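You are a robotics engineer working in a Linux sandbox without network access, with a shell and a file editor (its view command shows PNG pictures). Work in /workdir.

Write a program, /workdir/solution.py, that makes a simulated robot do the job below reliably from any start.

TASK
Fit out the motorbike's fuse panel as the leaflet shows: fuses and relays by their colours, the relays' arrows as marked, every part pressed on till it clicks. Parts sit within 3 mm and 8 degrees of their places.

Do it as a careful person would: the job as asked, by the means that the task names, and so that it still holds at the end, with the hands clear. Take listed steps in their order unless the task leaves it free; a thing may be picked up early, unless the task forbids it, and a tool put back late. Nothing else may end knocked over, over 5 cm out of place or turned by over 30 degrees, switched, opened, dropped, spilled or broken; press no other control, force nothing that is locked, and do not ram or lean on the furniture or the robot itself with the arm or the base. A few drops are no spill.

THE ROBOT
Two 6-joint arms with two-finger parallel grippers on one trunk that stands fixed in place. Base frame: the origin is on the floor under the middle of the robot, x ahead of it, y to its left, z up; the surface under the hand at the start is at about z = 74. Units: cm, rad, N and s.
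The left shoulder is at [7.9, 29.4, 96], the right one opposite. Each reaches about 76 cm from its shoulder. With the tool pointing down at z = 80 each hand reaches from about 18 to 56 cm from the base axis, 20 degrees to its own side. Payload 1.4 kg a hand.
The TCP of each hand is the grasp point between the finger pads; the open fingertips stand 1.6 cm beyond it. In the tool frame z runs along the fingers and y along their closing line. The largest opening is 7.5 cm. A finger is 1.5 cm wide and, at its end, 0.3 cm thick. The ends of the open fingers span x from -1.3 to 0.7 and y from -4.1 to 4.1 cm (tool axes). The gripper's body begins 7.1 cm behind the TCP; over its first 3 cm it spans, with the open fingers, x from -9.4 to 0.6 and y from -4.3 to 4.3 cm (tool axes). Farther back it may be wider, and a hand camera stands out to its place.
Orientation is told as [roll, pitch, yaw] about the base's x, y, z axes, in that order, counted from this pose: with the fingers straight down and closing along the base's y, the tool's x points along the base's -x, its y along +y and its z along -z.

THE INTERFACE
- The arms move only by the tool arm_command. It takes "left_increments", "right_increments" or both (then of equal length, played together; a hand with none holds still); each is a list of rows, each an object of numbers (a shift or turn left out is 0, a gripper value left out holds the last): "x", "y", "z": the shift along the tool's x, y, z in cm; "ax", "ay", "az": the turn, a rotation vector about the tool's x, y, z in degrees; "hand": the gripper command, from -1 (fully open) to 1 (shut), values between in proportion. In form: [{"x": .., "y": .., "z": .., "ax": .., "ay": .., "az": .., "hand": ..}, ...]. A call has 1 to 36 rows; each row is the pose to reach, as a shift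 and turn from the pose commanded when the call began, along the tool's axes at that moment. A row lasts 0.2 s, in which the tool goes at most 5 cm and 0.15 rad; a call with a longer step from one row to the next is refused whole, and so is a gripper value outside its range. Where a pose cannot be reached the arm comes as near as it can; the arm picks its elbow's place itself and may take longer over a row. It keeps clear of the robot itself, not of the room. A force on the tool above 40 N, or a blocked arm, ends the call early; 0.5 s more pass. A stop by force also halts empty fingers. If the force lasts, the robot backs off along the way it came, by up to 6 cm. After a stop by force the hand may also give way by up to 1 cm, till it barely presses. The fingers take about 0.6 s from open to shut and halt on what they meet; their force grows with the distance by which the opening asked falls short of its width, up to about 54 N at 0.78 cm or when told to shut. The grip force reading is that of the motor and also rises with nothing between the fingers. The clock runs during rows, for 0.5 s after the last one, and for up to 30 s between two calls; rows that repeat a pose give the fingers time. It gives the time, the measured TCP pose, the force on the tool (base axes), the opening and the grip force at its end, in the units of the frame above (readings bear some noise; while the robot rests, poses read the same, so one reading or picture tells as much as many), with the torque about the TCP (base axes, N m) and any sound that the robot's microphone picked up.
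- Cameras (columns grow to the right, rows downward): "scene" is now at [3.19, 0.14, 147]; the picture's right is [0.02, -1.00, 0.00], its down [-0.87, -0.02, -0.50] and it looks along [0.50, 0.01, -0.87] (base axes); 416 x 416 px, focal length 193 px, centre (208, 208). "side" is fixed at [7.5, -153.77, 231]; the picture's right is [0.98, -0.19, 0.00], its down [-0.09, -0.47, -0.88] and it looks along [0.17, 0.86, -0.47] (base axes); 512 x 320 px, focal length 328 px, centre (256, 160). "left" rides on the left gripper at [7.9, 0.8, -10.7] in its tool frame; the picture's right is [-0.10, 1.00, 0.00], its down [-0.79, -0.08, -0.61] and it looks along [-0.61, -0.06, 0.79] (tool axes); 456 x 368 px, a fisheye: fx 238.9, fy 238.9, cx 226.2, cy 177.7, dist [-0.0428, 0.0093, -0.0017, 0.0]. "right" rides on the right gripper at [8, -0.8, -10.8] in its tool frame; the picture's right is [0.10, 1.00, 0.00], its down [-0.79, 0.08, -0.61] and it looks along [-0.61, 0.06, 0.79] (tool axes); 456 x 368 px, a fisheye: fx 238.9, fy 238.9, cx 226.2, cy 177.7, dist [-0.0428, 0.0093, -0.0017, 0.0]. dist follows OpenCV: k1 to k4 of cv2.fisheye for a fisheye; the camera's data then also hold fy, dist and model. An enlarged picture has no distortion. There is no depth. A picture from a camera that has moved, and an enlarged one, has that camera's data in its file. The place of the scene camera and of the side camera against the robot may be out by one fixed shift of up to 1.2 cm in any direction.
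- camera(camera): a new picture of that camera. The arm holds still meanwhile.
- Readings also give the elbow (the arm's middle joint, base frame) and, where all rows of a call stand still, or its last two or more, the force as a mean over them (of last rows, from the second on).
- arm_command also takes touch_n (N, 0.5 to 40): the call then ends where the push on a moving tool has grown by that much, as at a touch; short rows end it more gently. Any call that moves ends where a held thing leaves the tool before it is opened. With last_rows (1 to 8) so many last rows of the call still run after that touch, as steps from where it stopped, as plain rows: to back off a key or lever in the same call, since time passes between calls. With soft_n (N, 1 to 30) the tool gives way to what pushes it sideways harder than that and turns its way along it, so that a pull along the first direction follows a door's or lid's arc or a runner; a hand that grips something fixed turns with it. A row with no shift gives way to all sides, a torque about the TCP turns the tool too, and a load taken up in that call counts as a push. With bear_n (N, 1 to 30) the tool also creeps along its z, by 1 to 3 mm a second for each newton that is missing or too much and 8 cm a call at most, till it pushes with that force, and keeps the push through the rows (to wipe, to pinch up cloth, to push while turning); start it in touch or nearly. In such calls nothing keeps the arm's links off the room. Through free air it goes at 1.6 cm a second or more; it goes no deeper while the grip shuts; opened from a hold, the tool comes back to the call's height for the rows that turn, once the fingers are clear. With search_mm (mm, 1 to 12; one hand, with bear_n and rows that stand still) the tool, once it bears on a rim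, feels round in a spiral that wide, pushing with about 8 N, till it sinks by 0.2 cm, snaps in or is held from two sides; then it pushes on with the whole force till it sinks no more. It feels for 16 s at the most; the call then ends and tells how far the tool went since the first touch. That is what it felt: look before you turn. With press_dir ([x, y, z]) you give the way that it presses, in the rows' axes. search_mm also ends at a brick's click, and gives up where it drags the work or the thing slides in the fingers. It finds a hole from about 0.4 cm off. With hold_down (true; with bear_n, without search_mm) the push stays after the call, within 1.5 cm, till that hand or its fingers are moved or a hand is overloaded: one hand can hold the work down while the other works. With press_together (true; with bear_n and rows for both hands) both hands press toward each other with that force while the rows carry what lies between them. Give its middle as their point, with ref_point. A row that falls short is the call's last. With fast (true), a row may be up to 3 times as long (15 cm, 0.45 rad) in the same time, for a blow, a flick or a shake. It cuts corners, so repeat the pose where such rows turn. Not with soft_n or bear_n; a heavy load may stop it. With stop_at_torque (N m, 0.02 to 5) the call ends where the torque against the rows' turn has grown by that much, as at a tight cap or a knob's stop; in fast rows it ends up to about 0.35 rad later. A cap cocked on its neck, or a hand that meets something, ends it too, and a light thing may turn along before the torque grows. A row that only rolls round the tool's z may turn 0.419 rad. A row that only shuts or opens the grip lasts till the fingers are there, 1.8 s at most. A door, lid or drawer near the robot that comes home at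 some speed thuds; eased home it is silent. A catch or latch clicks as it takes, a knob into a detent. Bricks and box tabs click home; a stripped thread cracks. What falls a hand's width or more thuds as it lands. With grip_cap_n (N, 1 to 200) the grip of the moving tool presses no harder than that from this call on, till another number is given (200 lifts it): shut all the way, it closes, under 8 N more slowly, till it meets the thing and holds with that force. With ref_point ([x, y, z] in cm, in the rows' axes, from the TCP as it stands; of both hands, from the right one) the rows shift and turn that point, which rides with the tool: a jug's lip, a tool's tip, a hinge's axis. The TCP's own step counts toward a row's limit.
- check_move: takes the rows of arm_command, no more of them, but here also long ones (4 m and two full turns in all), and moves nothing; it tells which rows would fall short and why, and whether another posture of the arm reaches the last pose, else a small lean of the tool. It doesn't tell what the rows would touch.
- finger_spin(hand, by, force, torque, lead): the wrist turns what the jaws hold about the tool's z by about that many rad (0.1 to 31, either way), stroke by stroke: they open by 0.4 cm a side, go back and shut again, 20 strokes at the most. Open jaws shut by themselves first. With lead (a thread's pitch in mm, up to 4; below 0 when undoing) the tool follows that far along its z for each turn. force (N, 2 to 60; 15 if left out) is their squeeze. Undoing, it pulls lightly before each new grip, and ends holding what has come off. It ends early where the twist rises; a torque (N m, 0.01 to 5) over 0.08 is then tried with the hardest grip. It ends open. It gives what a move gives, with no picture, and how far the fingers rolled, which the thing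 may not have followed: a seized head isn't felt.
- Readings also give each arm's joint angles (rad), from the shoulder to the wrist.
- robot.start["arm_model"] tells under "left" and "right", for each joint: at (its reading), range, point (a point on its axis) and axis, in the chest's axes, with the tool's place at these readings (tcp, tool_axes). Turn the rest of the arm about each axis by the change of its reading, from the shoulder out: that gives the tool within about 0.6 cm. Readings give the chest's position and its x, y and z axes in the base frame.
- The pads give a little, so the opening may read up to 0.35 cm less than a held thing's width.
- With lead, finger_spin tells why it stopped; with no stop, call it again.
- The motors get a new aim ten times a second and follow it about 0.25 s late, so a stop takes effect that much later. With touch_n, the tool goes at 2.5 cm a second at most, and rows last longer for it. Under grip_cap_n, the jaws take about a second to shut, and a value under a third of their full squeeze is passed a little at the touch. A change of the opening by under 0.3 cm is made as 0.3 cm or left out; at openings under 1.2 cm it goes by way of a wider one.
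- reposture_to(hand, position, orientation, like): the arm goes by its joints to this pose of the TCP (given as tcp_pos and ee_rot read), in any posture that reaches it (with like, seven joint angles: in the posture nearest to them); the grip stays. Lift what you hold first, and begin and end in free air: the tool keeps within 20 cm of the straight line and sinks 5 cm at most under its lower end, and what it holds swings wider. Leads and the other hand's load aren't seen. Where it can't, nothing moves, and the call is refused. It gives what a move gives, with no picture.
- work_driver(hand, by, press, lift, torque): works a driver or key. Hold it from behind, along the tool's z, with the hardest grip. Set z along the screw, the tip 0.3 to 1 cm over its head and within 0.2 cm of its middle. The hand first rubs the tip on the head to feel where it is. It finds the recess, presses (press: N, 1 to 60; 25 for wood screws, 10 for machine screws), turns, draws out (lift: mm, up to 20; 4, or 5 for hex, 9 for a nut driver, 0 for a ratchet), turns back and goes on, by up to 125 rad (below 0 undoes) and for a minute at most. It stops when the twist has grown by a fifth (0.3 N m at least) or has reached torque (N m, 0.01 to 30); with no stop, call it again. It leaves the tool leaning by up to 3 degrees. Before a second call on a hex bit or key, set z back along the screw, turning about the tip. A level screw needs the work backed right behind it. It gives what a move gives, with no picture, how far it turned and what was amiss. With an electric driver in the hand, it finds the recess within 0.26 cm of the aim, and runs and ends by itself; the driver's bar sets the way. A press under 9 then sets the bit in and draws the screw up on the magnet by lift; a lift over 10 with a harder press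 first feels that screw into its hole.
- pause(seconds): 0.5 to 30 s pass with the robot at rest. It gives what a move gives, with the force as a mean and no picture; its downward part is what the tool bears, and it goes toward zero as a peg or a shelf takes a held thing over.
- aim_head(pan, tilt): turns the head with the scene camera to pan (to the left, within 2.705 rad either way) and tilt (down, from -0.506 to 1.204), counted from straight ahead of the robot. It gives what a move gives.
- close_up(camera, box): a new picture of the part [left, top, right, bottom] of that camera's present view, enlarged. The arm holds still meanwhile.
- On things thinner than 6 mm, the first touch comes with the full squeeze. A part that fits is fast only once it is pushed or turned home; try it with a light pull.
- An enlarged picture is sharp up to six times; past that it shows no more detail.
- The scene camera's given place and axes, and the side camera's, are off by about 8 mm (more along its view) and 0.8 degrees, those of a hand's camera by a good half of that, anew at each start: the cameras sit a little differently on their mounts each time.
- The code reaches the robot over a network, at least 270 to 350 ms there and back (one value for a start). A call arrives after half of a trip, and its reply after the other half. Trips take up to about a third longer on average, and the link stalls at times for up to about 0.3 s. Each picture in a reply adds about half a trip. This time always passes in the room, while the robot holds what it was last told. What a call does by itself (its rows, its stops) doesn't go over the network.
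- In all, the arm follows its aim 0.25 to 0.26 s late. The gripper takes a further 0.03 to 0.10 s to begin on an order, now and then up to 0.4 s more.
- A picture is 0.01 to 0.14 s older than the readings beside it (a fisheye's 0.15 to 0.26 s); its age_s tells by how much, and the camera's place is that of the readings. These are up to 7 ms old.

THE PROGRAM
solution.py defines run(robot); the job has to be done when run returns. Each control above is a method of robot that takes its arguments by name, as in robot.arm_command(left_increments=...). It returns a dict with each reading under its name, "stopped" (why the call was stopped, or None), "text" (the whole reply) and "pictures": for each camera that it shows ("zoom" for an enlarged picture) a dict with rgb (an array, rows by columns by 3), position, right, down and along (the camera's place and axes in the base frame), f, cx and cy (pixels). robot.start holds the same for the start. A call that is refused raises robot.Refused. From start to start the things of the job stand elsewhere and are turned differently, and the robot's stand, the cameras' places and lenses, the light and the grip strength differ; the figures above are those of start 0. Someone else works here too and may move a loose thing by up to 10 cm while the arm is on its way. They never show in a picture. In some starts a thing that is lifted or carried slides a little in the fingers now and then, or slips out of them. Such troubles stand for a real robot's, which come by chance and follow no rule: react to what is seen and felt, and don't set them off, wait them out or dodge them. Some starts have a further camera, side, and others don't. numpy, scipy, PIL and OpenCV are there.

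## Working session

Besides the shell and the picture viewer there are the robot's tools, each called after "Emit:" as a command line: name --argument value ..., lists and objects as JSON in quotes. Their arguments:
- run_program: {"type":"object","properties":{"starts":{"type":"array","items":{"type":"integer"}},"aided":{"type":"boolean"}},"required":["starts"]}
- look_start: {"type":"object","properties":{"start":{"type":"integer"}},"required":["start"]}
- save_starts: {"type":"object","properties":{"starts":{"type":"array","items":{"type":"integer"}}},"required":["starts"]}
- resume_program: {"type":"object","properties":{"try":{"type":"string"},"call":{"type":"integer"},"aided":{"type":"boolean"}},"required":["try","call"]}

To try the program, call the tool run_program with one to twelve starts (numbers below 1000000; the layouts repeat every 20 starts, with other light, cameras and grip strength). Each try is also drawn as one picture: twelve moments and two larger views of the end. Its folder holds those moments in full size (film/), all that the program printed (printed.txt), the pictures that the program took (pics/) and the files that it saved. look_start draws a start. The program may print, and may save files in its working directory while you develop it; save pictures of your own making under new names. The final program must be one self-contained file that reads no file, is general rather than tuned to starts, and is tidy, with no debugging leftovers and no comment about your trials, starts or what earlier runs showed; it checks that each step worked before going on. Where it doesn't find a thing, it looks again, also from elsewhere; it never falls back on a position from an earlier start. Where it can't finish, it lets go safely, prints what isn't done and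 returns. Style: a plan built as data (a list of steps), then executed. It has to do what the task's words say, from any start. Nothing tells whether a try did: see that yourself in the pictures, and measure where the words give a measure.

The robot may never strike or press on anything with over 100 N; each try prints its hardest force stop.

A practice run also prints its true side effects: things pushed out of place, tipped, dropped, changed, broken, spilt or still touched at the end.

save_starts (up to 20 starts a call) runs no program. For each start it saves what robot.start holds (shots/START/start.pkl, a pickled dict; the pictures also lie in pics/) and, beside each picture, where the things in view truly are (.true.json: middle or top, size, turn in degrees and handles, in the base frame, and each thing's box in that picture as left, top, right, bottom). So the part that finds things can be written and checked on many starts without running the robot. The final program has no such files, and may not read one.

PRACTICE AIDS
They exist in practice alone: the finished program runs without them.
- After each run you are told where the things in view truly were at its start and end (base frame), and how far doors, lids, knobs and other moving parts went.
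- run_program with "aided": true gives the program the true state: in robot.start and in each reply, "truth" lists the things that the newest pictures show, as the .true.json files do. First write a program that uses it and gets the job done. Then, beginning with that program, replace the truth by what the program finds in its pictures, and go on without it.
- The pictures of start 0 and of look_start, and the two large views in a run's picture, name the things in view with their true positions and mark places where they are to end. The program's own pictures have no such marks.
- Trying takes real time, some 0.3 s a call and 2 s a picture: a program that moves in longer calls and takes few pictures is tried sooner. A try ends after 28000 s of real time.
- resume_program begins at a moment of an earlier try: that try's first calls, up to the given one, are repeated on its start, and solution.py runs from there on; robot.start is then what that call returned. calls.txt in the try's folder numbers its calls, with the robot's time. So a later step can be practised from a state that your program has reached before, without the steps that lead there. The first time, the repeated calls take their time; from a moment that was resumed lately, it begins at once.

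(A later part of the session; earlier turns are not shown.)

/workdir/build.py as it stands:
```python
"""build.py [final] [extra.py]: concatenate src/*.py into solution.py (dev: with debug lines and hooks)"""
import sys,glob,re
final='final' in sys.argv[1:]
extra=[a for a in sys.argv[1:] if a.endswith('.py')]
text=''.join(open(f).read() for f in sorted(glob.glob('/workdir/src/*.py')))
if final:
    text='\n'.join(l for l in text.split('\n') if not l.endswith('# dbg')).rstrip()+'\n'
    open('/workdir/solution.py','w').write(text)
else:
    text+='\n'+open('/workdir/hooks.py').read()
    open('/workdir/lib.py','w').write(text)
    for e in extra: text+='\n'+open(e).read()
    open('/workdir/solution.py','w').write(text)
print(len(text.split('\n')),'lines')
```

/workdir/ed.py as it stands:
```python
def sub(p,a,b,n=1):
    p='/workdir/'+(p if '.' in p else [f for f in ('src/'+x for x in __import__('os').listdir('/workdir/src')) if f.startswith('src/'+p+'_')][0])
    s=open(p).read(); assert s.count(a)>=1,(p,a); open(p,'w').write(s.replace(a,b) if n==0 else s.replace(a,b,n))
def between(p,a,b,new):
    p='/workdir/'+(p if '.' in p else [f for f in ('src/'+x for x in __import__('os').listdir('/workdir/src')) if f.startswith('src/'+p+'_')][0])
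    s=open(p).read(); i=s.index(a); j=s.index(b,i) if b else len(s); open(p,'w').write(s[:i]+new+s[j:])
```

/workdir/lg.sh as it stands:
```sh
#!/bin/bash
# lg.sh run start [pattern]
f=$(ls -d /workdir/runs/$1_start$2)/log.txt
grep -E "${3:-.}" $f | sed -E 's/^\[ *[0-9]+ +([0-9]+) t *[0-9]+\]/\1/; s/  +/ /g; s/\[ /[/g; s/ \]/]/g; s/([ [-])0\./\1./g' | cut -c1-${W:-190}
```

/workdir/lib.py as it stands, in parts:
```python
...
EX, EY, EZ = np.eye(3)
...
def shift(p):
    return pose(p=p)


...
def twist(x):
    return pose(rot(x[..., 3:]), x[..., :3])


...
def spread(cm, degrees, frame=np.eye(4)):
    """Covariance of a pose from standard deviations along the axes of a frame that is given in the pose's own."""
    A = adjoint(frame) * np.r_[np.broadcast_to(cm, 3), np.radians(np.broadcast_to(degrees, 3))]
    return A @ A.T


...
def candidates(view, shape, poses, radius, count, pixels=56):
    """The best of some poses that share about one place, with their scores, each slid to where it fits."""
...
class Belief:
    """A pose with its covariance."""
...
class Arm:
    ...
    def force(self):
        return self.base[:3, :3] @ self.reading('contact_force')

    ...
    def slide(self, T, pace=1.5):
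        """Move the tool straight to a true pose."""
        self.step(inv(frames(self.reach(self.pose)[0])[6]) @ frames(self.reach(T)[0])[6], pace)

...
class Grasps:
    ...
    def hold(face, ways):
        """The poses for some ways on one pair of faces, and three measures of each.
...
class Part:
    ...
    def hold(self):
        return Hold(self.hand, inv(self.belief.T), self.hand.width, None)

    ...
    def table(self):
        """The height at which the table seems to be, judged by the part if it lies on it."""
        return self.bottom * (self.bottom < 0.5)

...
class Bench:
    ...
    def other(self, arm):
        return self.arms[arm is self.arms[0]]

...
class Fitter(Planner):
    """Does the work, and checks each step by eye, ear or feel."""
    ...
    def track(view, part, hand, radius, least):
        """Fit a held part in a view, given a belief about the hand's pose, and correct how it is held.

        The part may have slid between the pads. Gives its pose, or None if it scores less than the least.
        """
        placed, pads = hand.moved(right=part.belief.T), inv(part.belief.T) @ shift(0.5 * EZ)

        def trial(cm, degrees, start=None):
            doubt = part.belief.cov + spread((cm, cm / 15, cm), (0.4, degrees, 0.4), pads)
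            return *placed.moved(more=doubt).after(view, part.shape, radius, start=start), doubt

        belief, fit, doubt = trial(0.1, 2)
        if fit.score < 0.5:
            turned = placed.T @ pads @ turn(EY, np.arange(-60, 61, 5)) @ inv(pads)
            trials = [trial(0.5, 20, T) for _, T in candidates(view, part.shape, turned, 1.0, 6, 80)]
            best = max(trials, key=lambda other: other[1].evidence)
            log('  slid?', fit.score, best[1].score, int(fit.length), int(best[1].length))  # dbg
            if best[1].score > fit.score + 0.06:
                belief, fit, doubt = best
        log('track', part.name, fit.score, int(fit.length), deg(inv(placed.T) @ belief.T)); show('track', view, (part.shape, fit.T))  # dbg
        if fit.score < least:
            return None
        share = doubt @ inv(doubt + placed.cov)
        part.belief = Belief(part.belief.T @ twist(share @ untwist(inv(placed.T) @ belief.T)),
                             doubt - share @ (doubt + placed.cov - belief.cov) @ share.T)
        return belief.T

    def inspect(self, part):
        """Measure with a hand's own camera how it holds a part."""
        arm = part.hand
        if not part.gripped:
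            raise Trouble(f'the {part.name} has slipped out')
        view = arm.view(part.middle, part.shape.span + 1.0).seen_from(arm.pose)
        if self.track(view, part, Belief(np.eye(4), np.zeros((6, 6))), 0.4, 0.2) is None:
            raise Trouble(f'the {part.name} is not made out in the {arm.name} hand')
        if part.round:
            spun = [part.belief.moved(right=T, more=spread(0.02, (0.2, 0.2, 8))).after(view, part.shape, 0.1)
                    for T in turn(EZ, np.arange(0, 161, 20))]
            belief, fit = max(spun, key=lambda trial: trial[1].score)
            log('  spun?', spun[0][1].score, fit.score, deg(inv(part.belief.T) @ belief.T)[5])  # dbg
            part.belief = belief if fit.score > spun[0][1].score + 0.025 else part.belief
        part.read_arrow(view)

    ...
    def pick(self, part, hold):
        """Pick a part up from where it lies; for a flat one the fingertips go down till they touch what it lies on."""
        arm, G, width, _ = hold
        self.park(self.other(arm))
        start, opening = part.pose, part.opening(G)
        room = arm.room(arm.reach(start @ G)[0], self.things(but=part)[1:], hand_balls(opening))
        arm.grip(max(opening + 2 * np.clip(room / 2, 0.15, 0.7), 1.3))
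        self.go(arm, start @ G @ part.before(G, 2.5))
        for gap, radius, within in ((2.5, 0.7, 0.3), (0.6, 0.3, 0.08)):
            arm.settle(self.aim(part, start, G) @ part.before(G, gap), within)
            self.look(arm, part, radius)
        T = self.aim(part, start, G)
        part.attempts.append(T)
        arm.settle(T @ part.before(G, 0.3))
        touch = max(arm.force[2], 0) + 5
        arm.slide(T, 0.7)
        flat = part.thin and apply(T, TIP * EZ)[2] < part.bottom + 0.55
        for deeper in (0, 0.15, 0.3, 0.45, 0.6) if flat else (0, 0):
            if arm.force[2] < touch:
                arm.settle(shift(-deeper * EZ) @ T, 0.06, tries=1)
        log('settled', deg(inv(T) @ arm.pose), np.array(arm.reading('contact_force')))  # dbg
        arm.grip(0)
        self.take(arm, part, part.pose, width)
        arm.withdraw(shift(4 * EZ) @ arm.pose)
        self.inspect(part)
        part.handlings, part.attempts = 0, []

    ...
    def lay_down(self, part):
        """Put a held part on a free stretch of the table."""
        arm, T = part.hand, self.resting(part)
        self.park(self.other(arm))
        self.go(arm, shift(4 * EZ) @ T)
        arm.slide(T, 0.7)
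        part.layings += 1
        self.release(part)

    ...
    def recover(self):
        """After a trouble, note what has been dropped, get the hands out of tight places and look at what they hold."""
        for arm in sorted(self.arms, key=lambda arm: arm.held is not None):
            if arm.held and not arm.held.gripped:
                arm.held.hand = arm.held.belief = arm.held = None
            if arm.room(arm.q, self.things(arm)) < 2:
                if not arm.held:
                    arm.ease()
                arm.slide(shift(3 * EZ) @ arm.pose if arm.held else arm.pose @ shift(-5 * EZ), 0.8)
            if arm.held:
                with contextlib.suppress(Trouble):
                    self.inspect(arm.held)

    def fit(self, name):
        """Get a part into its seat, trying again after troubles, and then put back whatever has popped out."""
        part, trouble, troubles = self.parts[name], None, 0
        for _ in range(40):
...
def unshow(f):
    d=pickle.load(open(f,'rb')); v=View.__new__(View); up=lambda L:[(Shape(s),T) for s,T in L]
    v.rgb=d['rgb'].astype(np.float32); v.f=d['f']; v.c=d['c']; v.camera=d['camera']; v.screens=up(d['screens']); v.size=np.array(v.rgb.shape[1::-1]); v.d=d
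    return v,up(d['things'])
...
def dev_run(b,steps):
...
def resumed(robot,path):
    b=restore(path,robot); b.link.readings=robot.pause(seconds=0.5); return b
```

```bash
cd /workdir && W=230 ./lg.sh 045 61 | awk '$1>=690 && $1<=812' | grep -vE "arrow|tips" | head -60; echo; W=230 ./lg.sh 045 63 | awk '$1>=290 && $1<=330' | grep -vE "press \[|arrow|tips"
```

```text
690 track red fuse .82 206 [-.02 -. -.03 -.04 .74 .02]
693 socket right .81 3228 [-.06 -.03 .05] [.35 .43 .03]
693 track red fuse .66 67 [-. -. -.01 -.02 -.01 -.01]
694 socket left .83 2996 [-.02 -.11 .09] [-.1 .36 -.23]
694 track red fuse .67 211 [.04 . .02 .06 -.74 -.02]
694 gauge [.01 .11 2.25] True
700 socket right .85 3037 [.05 -.1 -.01] [.45 .35 -.14]
700 track red fuse .73 90 [-.02 . -.02 -. .06 .05]
701 socket left .82 2997 [-.02 -.1 .08] [-.08 .35 -.25]
701 track red fuse .68 200 [. .01 -.01 .42 .09 -.13]
701 gauge [-.06 .14 1.28] True
707 checkpoint hover red fuse
707 press [.05 -.26 -.19] [.07 .03 .96] .97 [-1.2 -2.5 .48] .42
708 press [.16 -.09 -.15] [.08 .06 .95] .97 [-.8 -2.31 .78] .42
709 press [.23 -.48 .04] [.07 -.02 .63] .65 [-.9 -2.51 .88] .42
710 press [.23 -.54 .05] [.07 -.01 .6] .66 [.73 3.87 2.73] .42
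711 press [-.11 -.37 -.2] [.03 -.01 .54] .59 [-1.39 -6.82 2.34] .42
712 press [.02 -.65 -.05] [.07 -.03 .49] .55 [-4.09 -6.72 2.96] .42
713 press [.13 -.55 -.12] [.07 -.04 .47] .56 [-.46 1.05 4.82] .42
714 press [-.12 -.47 -.08] [.06 -.02 .4] .51 [-3.67 -5.95 5.67] .42
715 press [.18 -1.3 -.01] [.04 -.05 .31] .45 [-1.94 3.13 6.95] .42
716 press [.03 -1.36 -.08] [.02 -.03 .16] .37 [-4.93 -6.1 10.38] .42
717 press [.42 -1.5 -.14] [.05 -.06 .09] .32 [-2.8 3.08 11.76] .42
718 press [-.21 -1.18 -.23] [.03 -.03 -.03] .21 [-5.31 -4.81 12.09] .42
719 press [.4 -1.8 -.23] [-. -.09 -.13] .2 [-4.86 1.44 16.56] .42
720 press [.16 -1.68 -.26] [-.03 -.03 -.17] .18 [-3.26 1.03 17.24] .42
721 press [-.09 -1.78 -.28] [-.03 -.01 -.25] .14 [-5.85 -4.79 19.4] .42
722 press [.58 -2.1 -.21] [-.07 -.06 -.34] .06 [-5.64 -4.6 20.2] .42
723 press [.62 -2.11 -.19] [-.09 -.06 -.39] .07 [-6.02 -4.63 23.] .42
724 press [.39 -1.92 -.22] [-.17 -.16 -.58] -.12 [-4.82 -2.33 22.92] .42
725 press [.35 -1.8 -.14] [-.19 -.21 -.67] -.19 [-5.3 .56 24.05] .42
726 press [-.17 -1.48 -.01] [-.34 -.22 -.91] -.43 [-7.11 -2.83 23.73] .42
727 press [.32 -1.52 -.07] [-.45 -.23 -1.05] -.53 [-4.09 -.46 25.63] .42
728 press [-.26 -1.26 -.07] [-.49 -.29 -1.44] -.89 [-5.69 -5.37 27.09] .42
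729 press [.29 -1.29 -.06] [-.56 -.38 -1.61] -1.07 [-3.78 -.68 27.43] .42
730 press [.43 -1.4 .08] [-.6 -.4 -1.76] -1.18 [-3.37 -1.49 28.81] .42
731 press [.19 -1.22 -.01] [-.6 -.39 -1.79] -1.17 [-4.55 -3.21 31.31] .42
732 press [.1 -1.11 -.07] [-.62 -.39 -1.83] -1.25 [-4.27 -4.79 29.29] .42
733 press [.54 -1.18 .01] [-.65 -.4 -1.86] -1.26 [-3.26 -5. 30.08] .42
734 press [.74 -1.19 .] [-.67 -.4 -1.88] -1.28 [-3.16 -2.8 29.6] .42
735 press [.54 -1.19 -.05] [-.69 -.42 -1.88] -1.29 [-3.17 -3.7 29.49] .42
736 press [.78 -1.25 .03] [-.7 -.43 -1.92] -1.27 [-1.34 .17 32.32] .42
739 eased [-.22 .03 -.12 1.77 3.55 1.19] [-.81 -3.69 -.73] 
740 TROUBLE the right hand does not get away 
742 slid? .44 .65 256 252
742 track red fuse .65 252 [-.14 .01 .65 -.03 9.94 -.19]
745 slid? .37 .59 320 198
745 track red fuse .59 198 [.33 -.01 -.35 -.26 -17.05 .37]
745 TROUBLE the red fuse is not held as it should be 
747 slid? .45 .39 197 343
747 track red fuse .45 197 [-. . -.02 .03 -.14 .08]
747 chain red fuse 6.48 [('right', [.4, .0, -.9], [.0, -1.0, .0], [.4, -.0, .9]), ('left', [.0, .0, 1.0], [1.0, .0, .0], [-.0, -.1, .5]), ('right', [.5, .0, -.8], [.0, -1.0, .0], [.9, -.0, 1.0])] [1.7, 1.2]
749 track red fuse .69 195 [-.01 . -.04 .05 .32 -.16]
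753 track red fuse .59 712 [-.11 -.07 -.07 -.05 -.96 .99]
756 track red fuse .6 853 [.02 -.04 -.04 -.42 -1.01 .59]
759 track red fuse .62 1049 [.01 -.03 . -.04 -.06 .02]
766 settled [.08 .11 .04 -. -.16 -.16] [3. 1. .5]
767 shut left 1.74 1.87 [-1.1 -.7 .3]
770 track red fuse .67 811 [.01 -.02 -.01 1. .41 .12]
771 chain red fuse 4.15 [('left', [.0, .0, 1.0], [1.0, .0, .0], [-.0, -.1, .6]), ('right', [.5, .0, -.8], [.0, -1.0, .0], [.9, -.0, 1.1])] [1.2]

294 look flasher can .61 1157 .99 [-22.55 -5.07 1.79] [.05 . .02 .02 -.05 .22]
302 settled [.02 .04 .08 -.26 .17 -.06] [-1.4 1.4 1.5]
303 shut left 4.6 4.71 [-.5 . .]
305 track flasher can .73 1011 [.01 -. .01 .26 .65 .81]
305 spun? .73 .73 .27
305 chain flasher can 4.97 [('left', [-.3, 1.0, .0], [.0, .0, 1.0], [-.5, .6, 1.2]), ('right', [.5, -.8, .4], [-.9, -.5, .0], [.5, -.8, 2.7]), ('left', [.0, .0, -1.0], [.5, -.9, .0], [.2, .1, 2.2])] [1.2, 1.2]
307 track flasher can .67 992 [.04 .01 . -.05 .08 -3.53]
307 spun? .67 .74 144.97
308 TROUBLE the right arm cannot reach its aim 
309 track flasher can .72 979 [.02 .01 . -.23 .03 -3.51]
309 spun? .73 .76 3.48
309 chain flasher can 5.11 [('left', [.8, -.6, .0], [.0, .0, 1.0], [.8, -.1, 1.2]), ('right', [-.5, .9, .0], [.9, .5, .0], [-.7, 1.2, 2.1]), ('left', [.0, .0, -1.0], [.5, -.9, .0], [.2, .1, 2.2])] [1.2, 1.2]
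311 track flasher can .68 996 [.02 .02 . -.19 .25 -.05]
311 spun? .67 .74 38.77
312 TROUBLE the right arm cannot reach its aim 
313 track flasher can .74 1019 [. . . -.17 .03 -.58]
313 spun? .74 .74 .01
313 chain flasher can 5.16 [('left', [.3, -1.0, .0], [.0, .0, 1.0], [.5, -.6, 1.2]), ('right', [-.5, .9, .1], [.9, .5, .0], [-.7, 1.3, 1.9]), ('left', [.0, .0, -1.0], [.5, -.9, .0], [.2, .1, 2.2])] [1.2, 1.2]
315 track flasher can .74 1031 [.01 .01 -. .11 -.07 -.22]
315 spun? .74 .74 -.09
319 track flasher can .78 974 [-.04 .28 .13 .61 .49 .63]
322 track flasher can .74 1162 [-. .07 .03 .2 .13 .]
329 track flasher can .78 1186 [.05 .09 .02 .19 .06 .52]
```

```bash
cd /workdir && python3 - <<'E'
from ed import *
sub('j','''            trials = [trial(0.5, 20, T) for _, T in candidates(view, part.shape, turned, 1.0, 6, 80)]
            best = max(trials, key=lambda other: other[1].evidence)
''','''            trials = [trial(0.5, 20, T) for _, T in candidates(view, part.shape, turned, 1.0, 6, 80)]
            near = [other for other in trials if norm((other[1].T @ pads - placed.T @ pads)[:3, 3]) < 2]
            best = max(near, key=lambda other: other[1].evidence, default=(belief, fit, doubt))
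''')
sub('j','''        The part may have slid between the pads. Gives its pose, or None if it scores less than the least.''',
'''        The part may have slid a little between the pads. Gives its pose, or None if it scores less than the least.''')
sub('j','np.zeros((6, 6))), 0.4, 0.2) is None','np.zeros((6, 6))), 0.4, 0.3) is None')
sub('j','''        """Put a held part on a free stretch of the table."""''','''        """Put a held part on a free stretch of the table, stopping early if it touches down."""''')
sub('j','''        arm.slide(T, 0.7)
        part.layings += 1''','''        touch = max(arm.force[2], 0) + 12
        for height in (1.2, 0.6, 0):
            if arm.force[2] < touch:
                arm.slide(shift(height * EZ) @ T, 0.7)
        part.layings += 1''')
sub('j','''        """After a trouble, note what has been dropped, get the hands out of tight places and look at what they hold."""
''','''        """After a trouble, note what has been dropped, get the hands out of tight places and look at what they hold.

        A part that is not made out in its hand is laid down, to be picked up afresh.
        """
''')
sub('j','''            if arm.held:
                with contextlib.suppress(Trouble):
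                    self.inspect(arm.held)

    def fit''','''            if arm.held:
                try:
                    self.inspect(arm.held)
                except Trouble:
                    self.lay_down(arm.held)

    def fit''')
E
sed -n 262,270p runs/045_start65/calls.txt | cut -c1-150
cat > x_res.py <<'E'

def run(robot):
    b=resumed(robot,'/workdir/runs/045_start65/ck_237_blue_relay.pkl')
    part,arm=b.parts['white relay'],b.arms[0]
    for a in b.arms: a.command=a.read; a.trail=[]
    v,th=unshow('/workdir/runs/045_start65/d085_track.pkl')
    held=th[0][1]@inv(twist(np.array([-.12,.25,-.03,.34/57.3,.7/57.3,2.06/57.3])))
    part.belief=Belief(held, spread((0.12, 0.03, 0.12), (1.0, 3, 1.0), inv(held) @ shift(0.5 * EZ)))
    part.hand,part.width,arm.held=arm,arm.width,part
    dev_run(b,[('fit the white relay',Fitter.fit,('white relay',))])
E
python3 build.py x_res.py
```

```text
262 526.5 s arm_command
263 527.8 s arm_command
264 529.1 s arm_command
265 530.9 s arm_command
266 532.9 s arm_command
267 533.2 s close_up
268 535.4 s arm_command
269 535.8 s close_up
270 540.6 s close_up
2274 lines
```

Emit:
resume_program --try "045_start65" --call 266

```text
start 65: the program ran to its end; ended at 712 s after 96 calls; force stops 0; side effects: none; picture: runs/046_start65/film.png
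truly, at the start (base frame, cm): yellow blade fuse middle [33.1, 23.8, 74.3], turned 80.0 degrees; red blade fuse middle [39.4, 29.7, 74.3], turned -170.0 degrees; blue blade fuse middle [31.2, 7.5, 74.3], turned -59.0 degrees; green blade fuse middle [30.0, 14.8, 74.3], turned 175.0 degrees; white relay middle [57.6, 12.2, 76.2], turned 90.0 degrees; blue relay middle [42.5, 21.5, 75.4], turned 36.0 degrees; flasher can middle [58.7, -15.3, 75.5], turned 3.0 degrees; red ignition unit middle [39.8, -11.2, 75.2], turned -117.0 degrees; clear fuse lid middle [35.3, -3.1, 75.2], turned -15.0 degrees; orange blade fuse middle [36.5, 12.0, 76.3], turned -90.0 degrees; fuse stand middle [36.5, 12.0, 75.0], turned -90.0 degrees; relay stand middle [51.1, 17.3, 75.2], turned -89.0 degrees; flasher stand middle [50.6, -19.5, 75.2], turned -85.0 degrees; float chamber lid middle [58.7, 36.2, 77.2], turned -90.0 degrees; brass float middle [65.2, 31.5, 77.8], turned -90.0 degrees
truly, at the end (base frame, cm): yellow blade fuse middle [33.1, 23.8, 74.3], turned 80.0 degrees; red blade fuse middle [39.4, 29.7, 74.3], turned -170.0 degrees; blue blade fuse middle [31.2, 7.5, 74.3], turned -59.0 degrees; green blade fuse middle [30.0, 14.8, 74.3], turned 175.0 degrees; white relay middle [54.6, 7.5, 78.6], turned -90.0 degrees; blue relay middle [54.6, 0.9, 78.6], turned -90.0 degrees; flasher can middle [58.7, -15.3, 75.5], turned 3.0 degrees; red ignition unit middle [39.8, -11.2, 75.2], turned -117.0 degrees; clear fuse lid middle [35.3, -3.1, 75.2], turned -15.0 degrees; float chamber lid middle [58.7, 36.2, 77.2], turned -90.0 degrees
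```

```bash
cd /workdir && W=200 ./lg.sh 046 65 | grep -vE "press \[|arrow|tips" | head -30; echo; W=200 ./lg.sh 045 88 | awk '$1>=690 && $1<=730' | grep -vE "arrow|tips"; echo;  W=200 ./lg.sh 045 60 | awk '$1>=785 && $1<=820' | grep -vE "arrow|tips"
```

```text
237 ===== fit the white relay
237 chain white relay 4.64 [('left', [.3, 1.0, .0], [.0, .0, 1.0], [-.9, -.0, 1.0]), ('right', [-1.0, .0, -.1], [.0, 1.0, .0], [-.8, .0, 1.5]), ('left', [.0, -.1, -1.0], [-1.0, .0, .0], [-.0, -.6, 2.2
238 TEXT arm_command left hand out of reach, approached as far as the arm can: row 4 (row 4: the arm can't take that pose from this posture; short by 1.3 cm and .017 rad)
239 slid? .13 .13 1468 1468
239 track white relay .13 1468 [.29 -.16 -.02 .38 -.96 -5.8]
239 TROUBLE the white relay is not made out in the left hand 
240 slid? .13 .13 1431 1431
240 track white relay .13 1431 [.3 -.16 -. .43 -1.46 -6.47]
240 chain white relay 3.76 [('right', [.0, 1.0, .3], [-1.0, .0, .0], [.0, .9, -.1]), ('left', [.0, -.1, -1.0], [-1.0, .0, .0], [-.0, -.5, 2.2])] [1.2]
240 resting white relay [4.64] [.98 -.22 . -18.62 -9.67 1.43] .0
249 leaflet 82.73 [18.15 . . . . 9.2] -.5
252 identify white relay .7 [1. -.09 -.04]
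253 identify ignition unit .92 [-.89 .45 -.01]
253 identify lid .79 [.02 -.01 1.]
256 identify white relay .66 [.99 -.1 -.03]
256 confirm white relay [.68 .68] [-17.45 -9.85 1.45] [.99 -.1 -.03]
256 chain white relay 3.75 [('right', [.0, 1.0, .1], [-1.0, .0, .0], [.0, 1.1, -.3]), ('left', [.3, .0, -1.0], [.0, 1.0, .0], [-.3, .0, 2.0])] [1.2]
259 look white relay .71 1544 .95 [-17.26 -9.79 1.45] [-.08 .03 .19 1.86 -.13 -.03]
262 look white relay .61 1765 .95 [-17.2 -9.82 1.39] [.03 .05 .06 .07 .04 .02]
265 settled [-.03 .03 .03 .1 -.02 .34] [-1.9 .2 .9]
266 shut right 2.75 2.8 [-1.5 -1.3 .8]
268 track white relay .57 1227 [-.01 -.04 .26 -1.19 .14 .1]
268 chain white relay 3.16 [('right', [.0, 1.0, .1], [-1.0, .0, .0], [.0, 1.1, -.4]), ('left', [.0, -.2, -1.0], [-1.0, .0, .0], [-.0, -.6, 2.4])] [1.2]
270 track white relay .57 1224 [.01 -.07 -.11 -.7 .45 -.09]
274 track white relay .76 1232 [.09 -.03 -.38 1.96 -.95 -.07]
277 track white relay .71 1461 [-.06 .02 -.04 .34 1.15 -.09]
282 track white relay .69 1501 [-.08 .05 -.01 .24 .29 .08]
290 settled [-.08 .02 .05 -.19 -.1 -.03] [-1.7 1. 1.2]
291 shut left 2.72 2.8 [2.7 .5 -.1]
294 track white relay .64 1215 [.02 .05 .02 -.01 -.27 -.03]

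692 socket left .71 2786 [-.05 -.07 .11] [.09 -.02 .09]
692 track yellow fuse .69 91 [-.01 -. .01 -.04 .45 -.04]
693 socket right .83 2350 [-.19 .35 .05] [.09 -.16 .5]
693 track yellow fuse .76 293 [-.03 . .04 -.18 1.18 .28]
693 gauge [.03 .09 2.26] True
699 socket left .72 2570 [-.05 -.03 .04] [.06 .02 .02]
699 track yellow fuse .7 87 [-.01 . .01 .05 -.2 .04]
700 socket right .81 2107 [-.18 .32 .04] [.03 -.15 .53]
700 track yellow fuse .8 236 [-.08 -. -.04 .05 .51 .07]
700 gauge [-.02 -.1 1.09] True
706 checkpoint hover yellow fuse
706 press [-.07 .02 .13] [-.01 .07 .74] .74 [-1.21 .87 -1.01] .39
707 press [-.07 .02 .13] [-.02 .08 .7] .72 [.6 -.08 1.] .39
708 press [.04 .13 .04] [-.06 .04 .63] .68 [-1.1 -.38 2.2] .39
709 press [-.07 .02 .02] [-.06 -.02 .52] .6 [-1.22 .84 3.79] .39
710 press [.04 .13 .04] [-.05 .05 .46] .55 [-2.62 .73 4.59] .39
711 press [.09 .01 -.23] [-.08 -.05 .38] .56 [-.32 .52 8.99] .39
712 press [.08 -.1 -.24] [-.1 -.04 .15] .45 [.87 .02 14.7] .39
713 press [-.03 -.21 -.03] [-.06 .07 .01] .37 [-.45 1.64 17.58] .39
714 press [.09 .01 -.12] [-.09 .1 -.12] .34 [-2.34 -.11 22.6] .39
715 press [.1 .18 -.12] [-.25 .09 -.44] .05 [-2.16 1.52 24.48] .39
716 press [.17 .52 -.11] [-.4 .18 -.63] -.05 [-3.38 2.27 29.16] .39
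717 press [-.02 .02 -.09] [-.48 .26 -.85] -.27 [-3.07 1.68 29.27] .39
718 press [.03 .01 .04] [-.56 .32 -1.04] -.45 [-3.17 1.18 29.78] .39
719 press [-.08 -.15 .02] [-.62 .3 -1.17] -.57 [-2.97 1.39 30.38] .39
720 press [-.2 -.32 -.01] [-.61 .35 -1.25] -.59 [-2.76 .24 33.19] .39
721 press [-.32 -.54 -.04] [-.66 .31 -1.31] -.59 [-2.68 1.18 36.08] .39
723 eased [.17 .1 .01 .71 -1.44 .04] [-6.42 1.6 -1.73] 
724 TROUBLE the yellow fuse did not find its socket 
726 track yellow fuse .73 193 [.12 . .12 .2 -3.42 -.2]
729 track yellow fuse .68 205 [.03 -. -.01 -.01 -1.75 -.08]

785 shut right 3.42 3.45 [.9 .1 .5]
787 track lid .54 1164 [-.02 -.05 .05 -.04 .28 .1]
790 slid? .46 .51 1257 1087
790 track lid .46 1257 [-. -.04 .02 -.58 .24 -.07]
791 socket right .71 1388 [.15 -.08 -.1] [.66 -.27 -.26]
791 track lid .51 711 [-. .02 .03 .41 .42 -.05]
791 gauge [-.31 -.1 2.27] False
797 socket right .7 1321 [.04 .06 -.12] [.87 -.11 -.04]
797 track lid .54 627 [-. -.04 .01 -.54 .28 -.24]
797 gauge [-.01 -.26 1.06] False
799 socket right .7 1253 [.05 .09 -.08] [.92 -.17 -.09]
799 track lid .53 618 [-. -. .02 .13 .2 .02]
799 gauge [.03 -.07 1.13] False
804 checkpoint hover lid
804 press [.33 -.44 .08] [.17 .17 1.16] 1.24 [4.02 3.01 3.79] 3.42
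805 press [.05 -.62 .13] [.14 .17 1.09] 1.18 [-1.34 -2.31 4.47] 3.42
806 press [.18 -.72 -.02] [.22 .02 1.07] 1.24 [4.37 3.11 8.09] 3.42
807 press [-.2 -.27 -.07] [.27 -. .96] 1.13 [-3.09 -2.74 8.29] 3.42
808 press [-.04 -.2 -.11] [.3 -.04 .83] 1.01 [-4.5 -1.14 8.97] 3.42
809 press [.16 -.45 -.1] [.25 -.02 .79] 1.05 [2.52 1.99 12.83] 3.42
810 press [.14 -.29 -.09] [.21 .05 .73] 1.01 [-3.34 -2.63 13.6] 3.42
811 press [.4 .15 .01] [.14 .14 .61] .96 [-2.2 -1.65 17.16] 3.42
812 press [.69 .07 .08] [.08 .12 .52] 1.01 [.07 -.58 24.32] 3.42
814 eased [-.53 .05 -.81 -.24 -.68 .01] [3.53 2.32 4.21] 
815 TROUBLE the lid did not find its socket 
817 slid? .43 .5 1215 1150
817 track lid .5 1150 [.05 .17 -.33 -5.26 .41 -.28]
820 slid? .44 .43 1214 1228
820 track lid .44 1214 [-.01 .1 .06 2.15 .34 -.17]
```

```bash
cd /workdir && python3 build.py
```

```text
2263 lines
```

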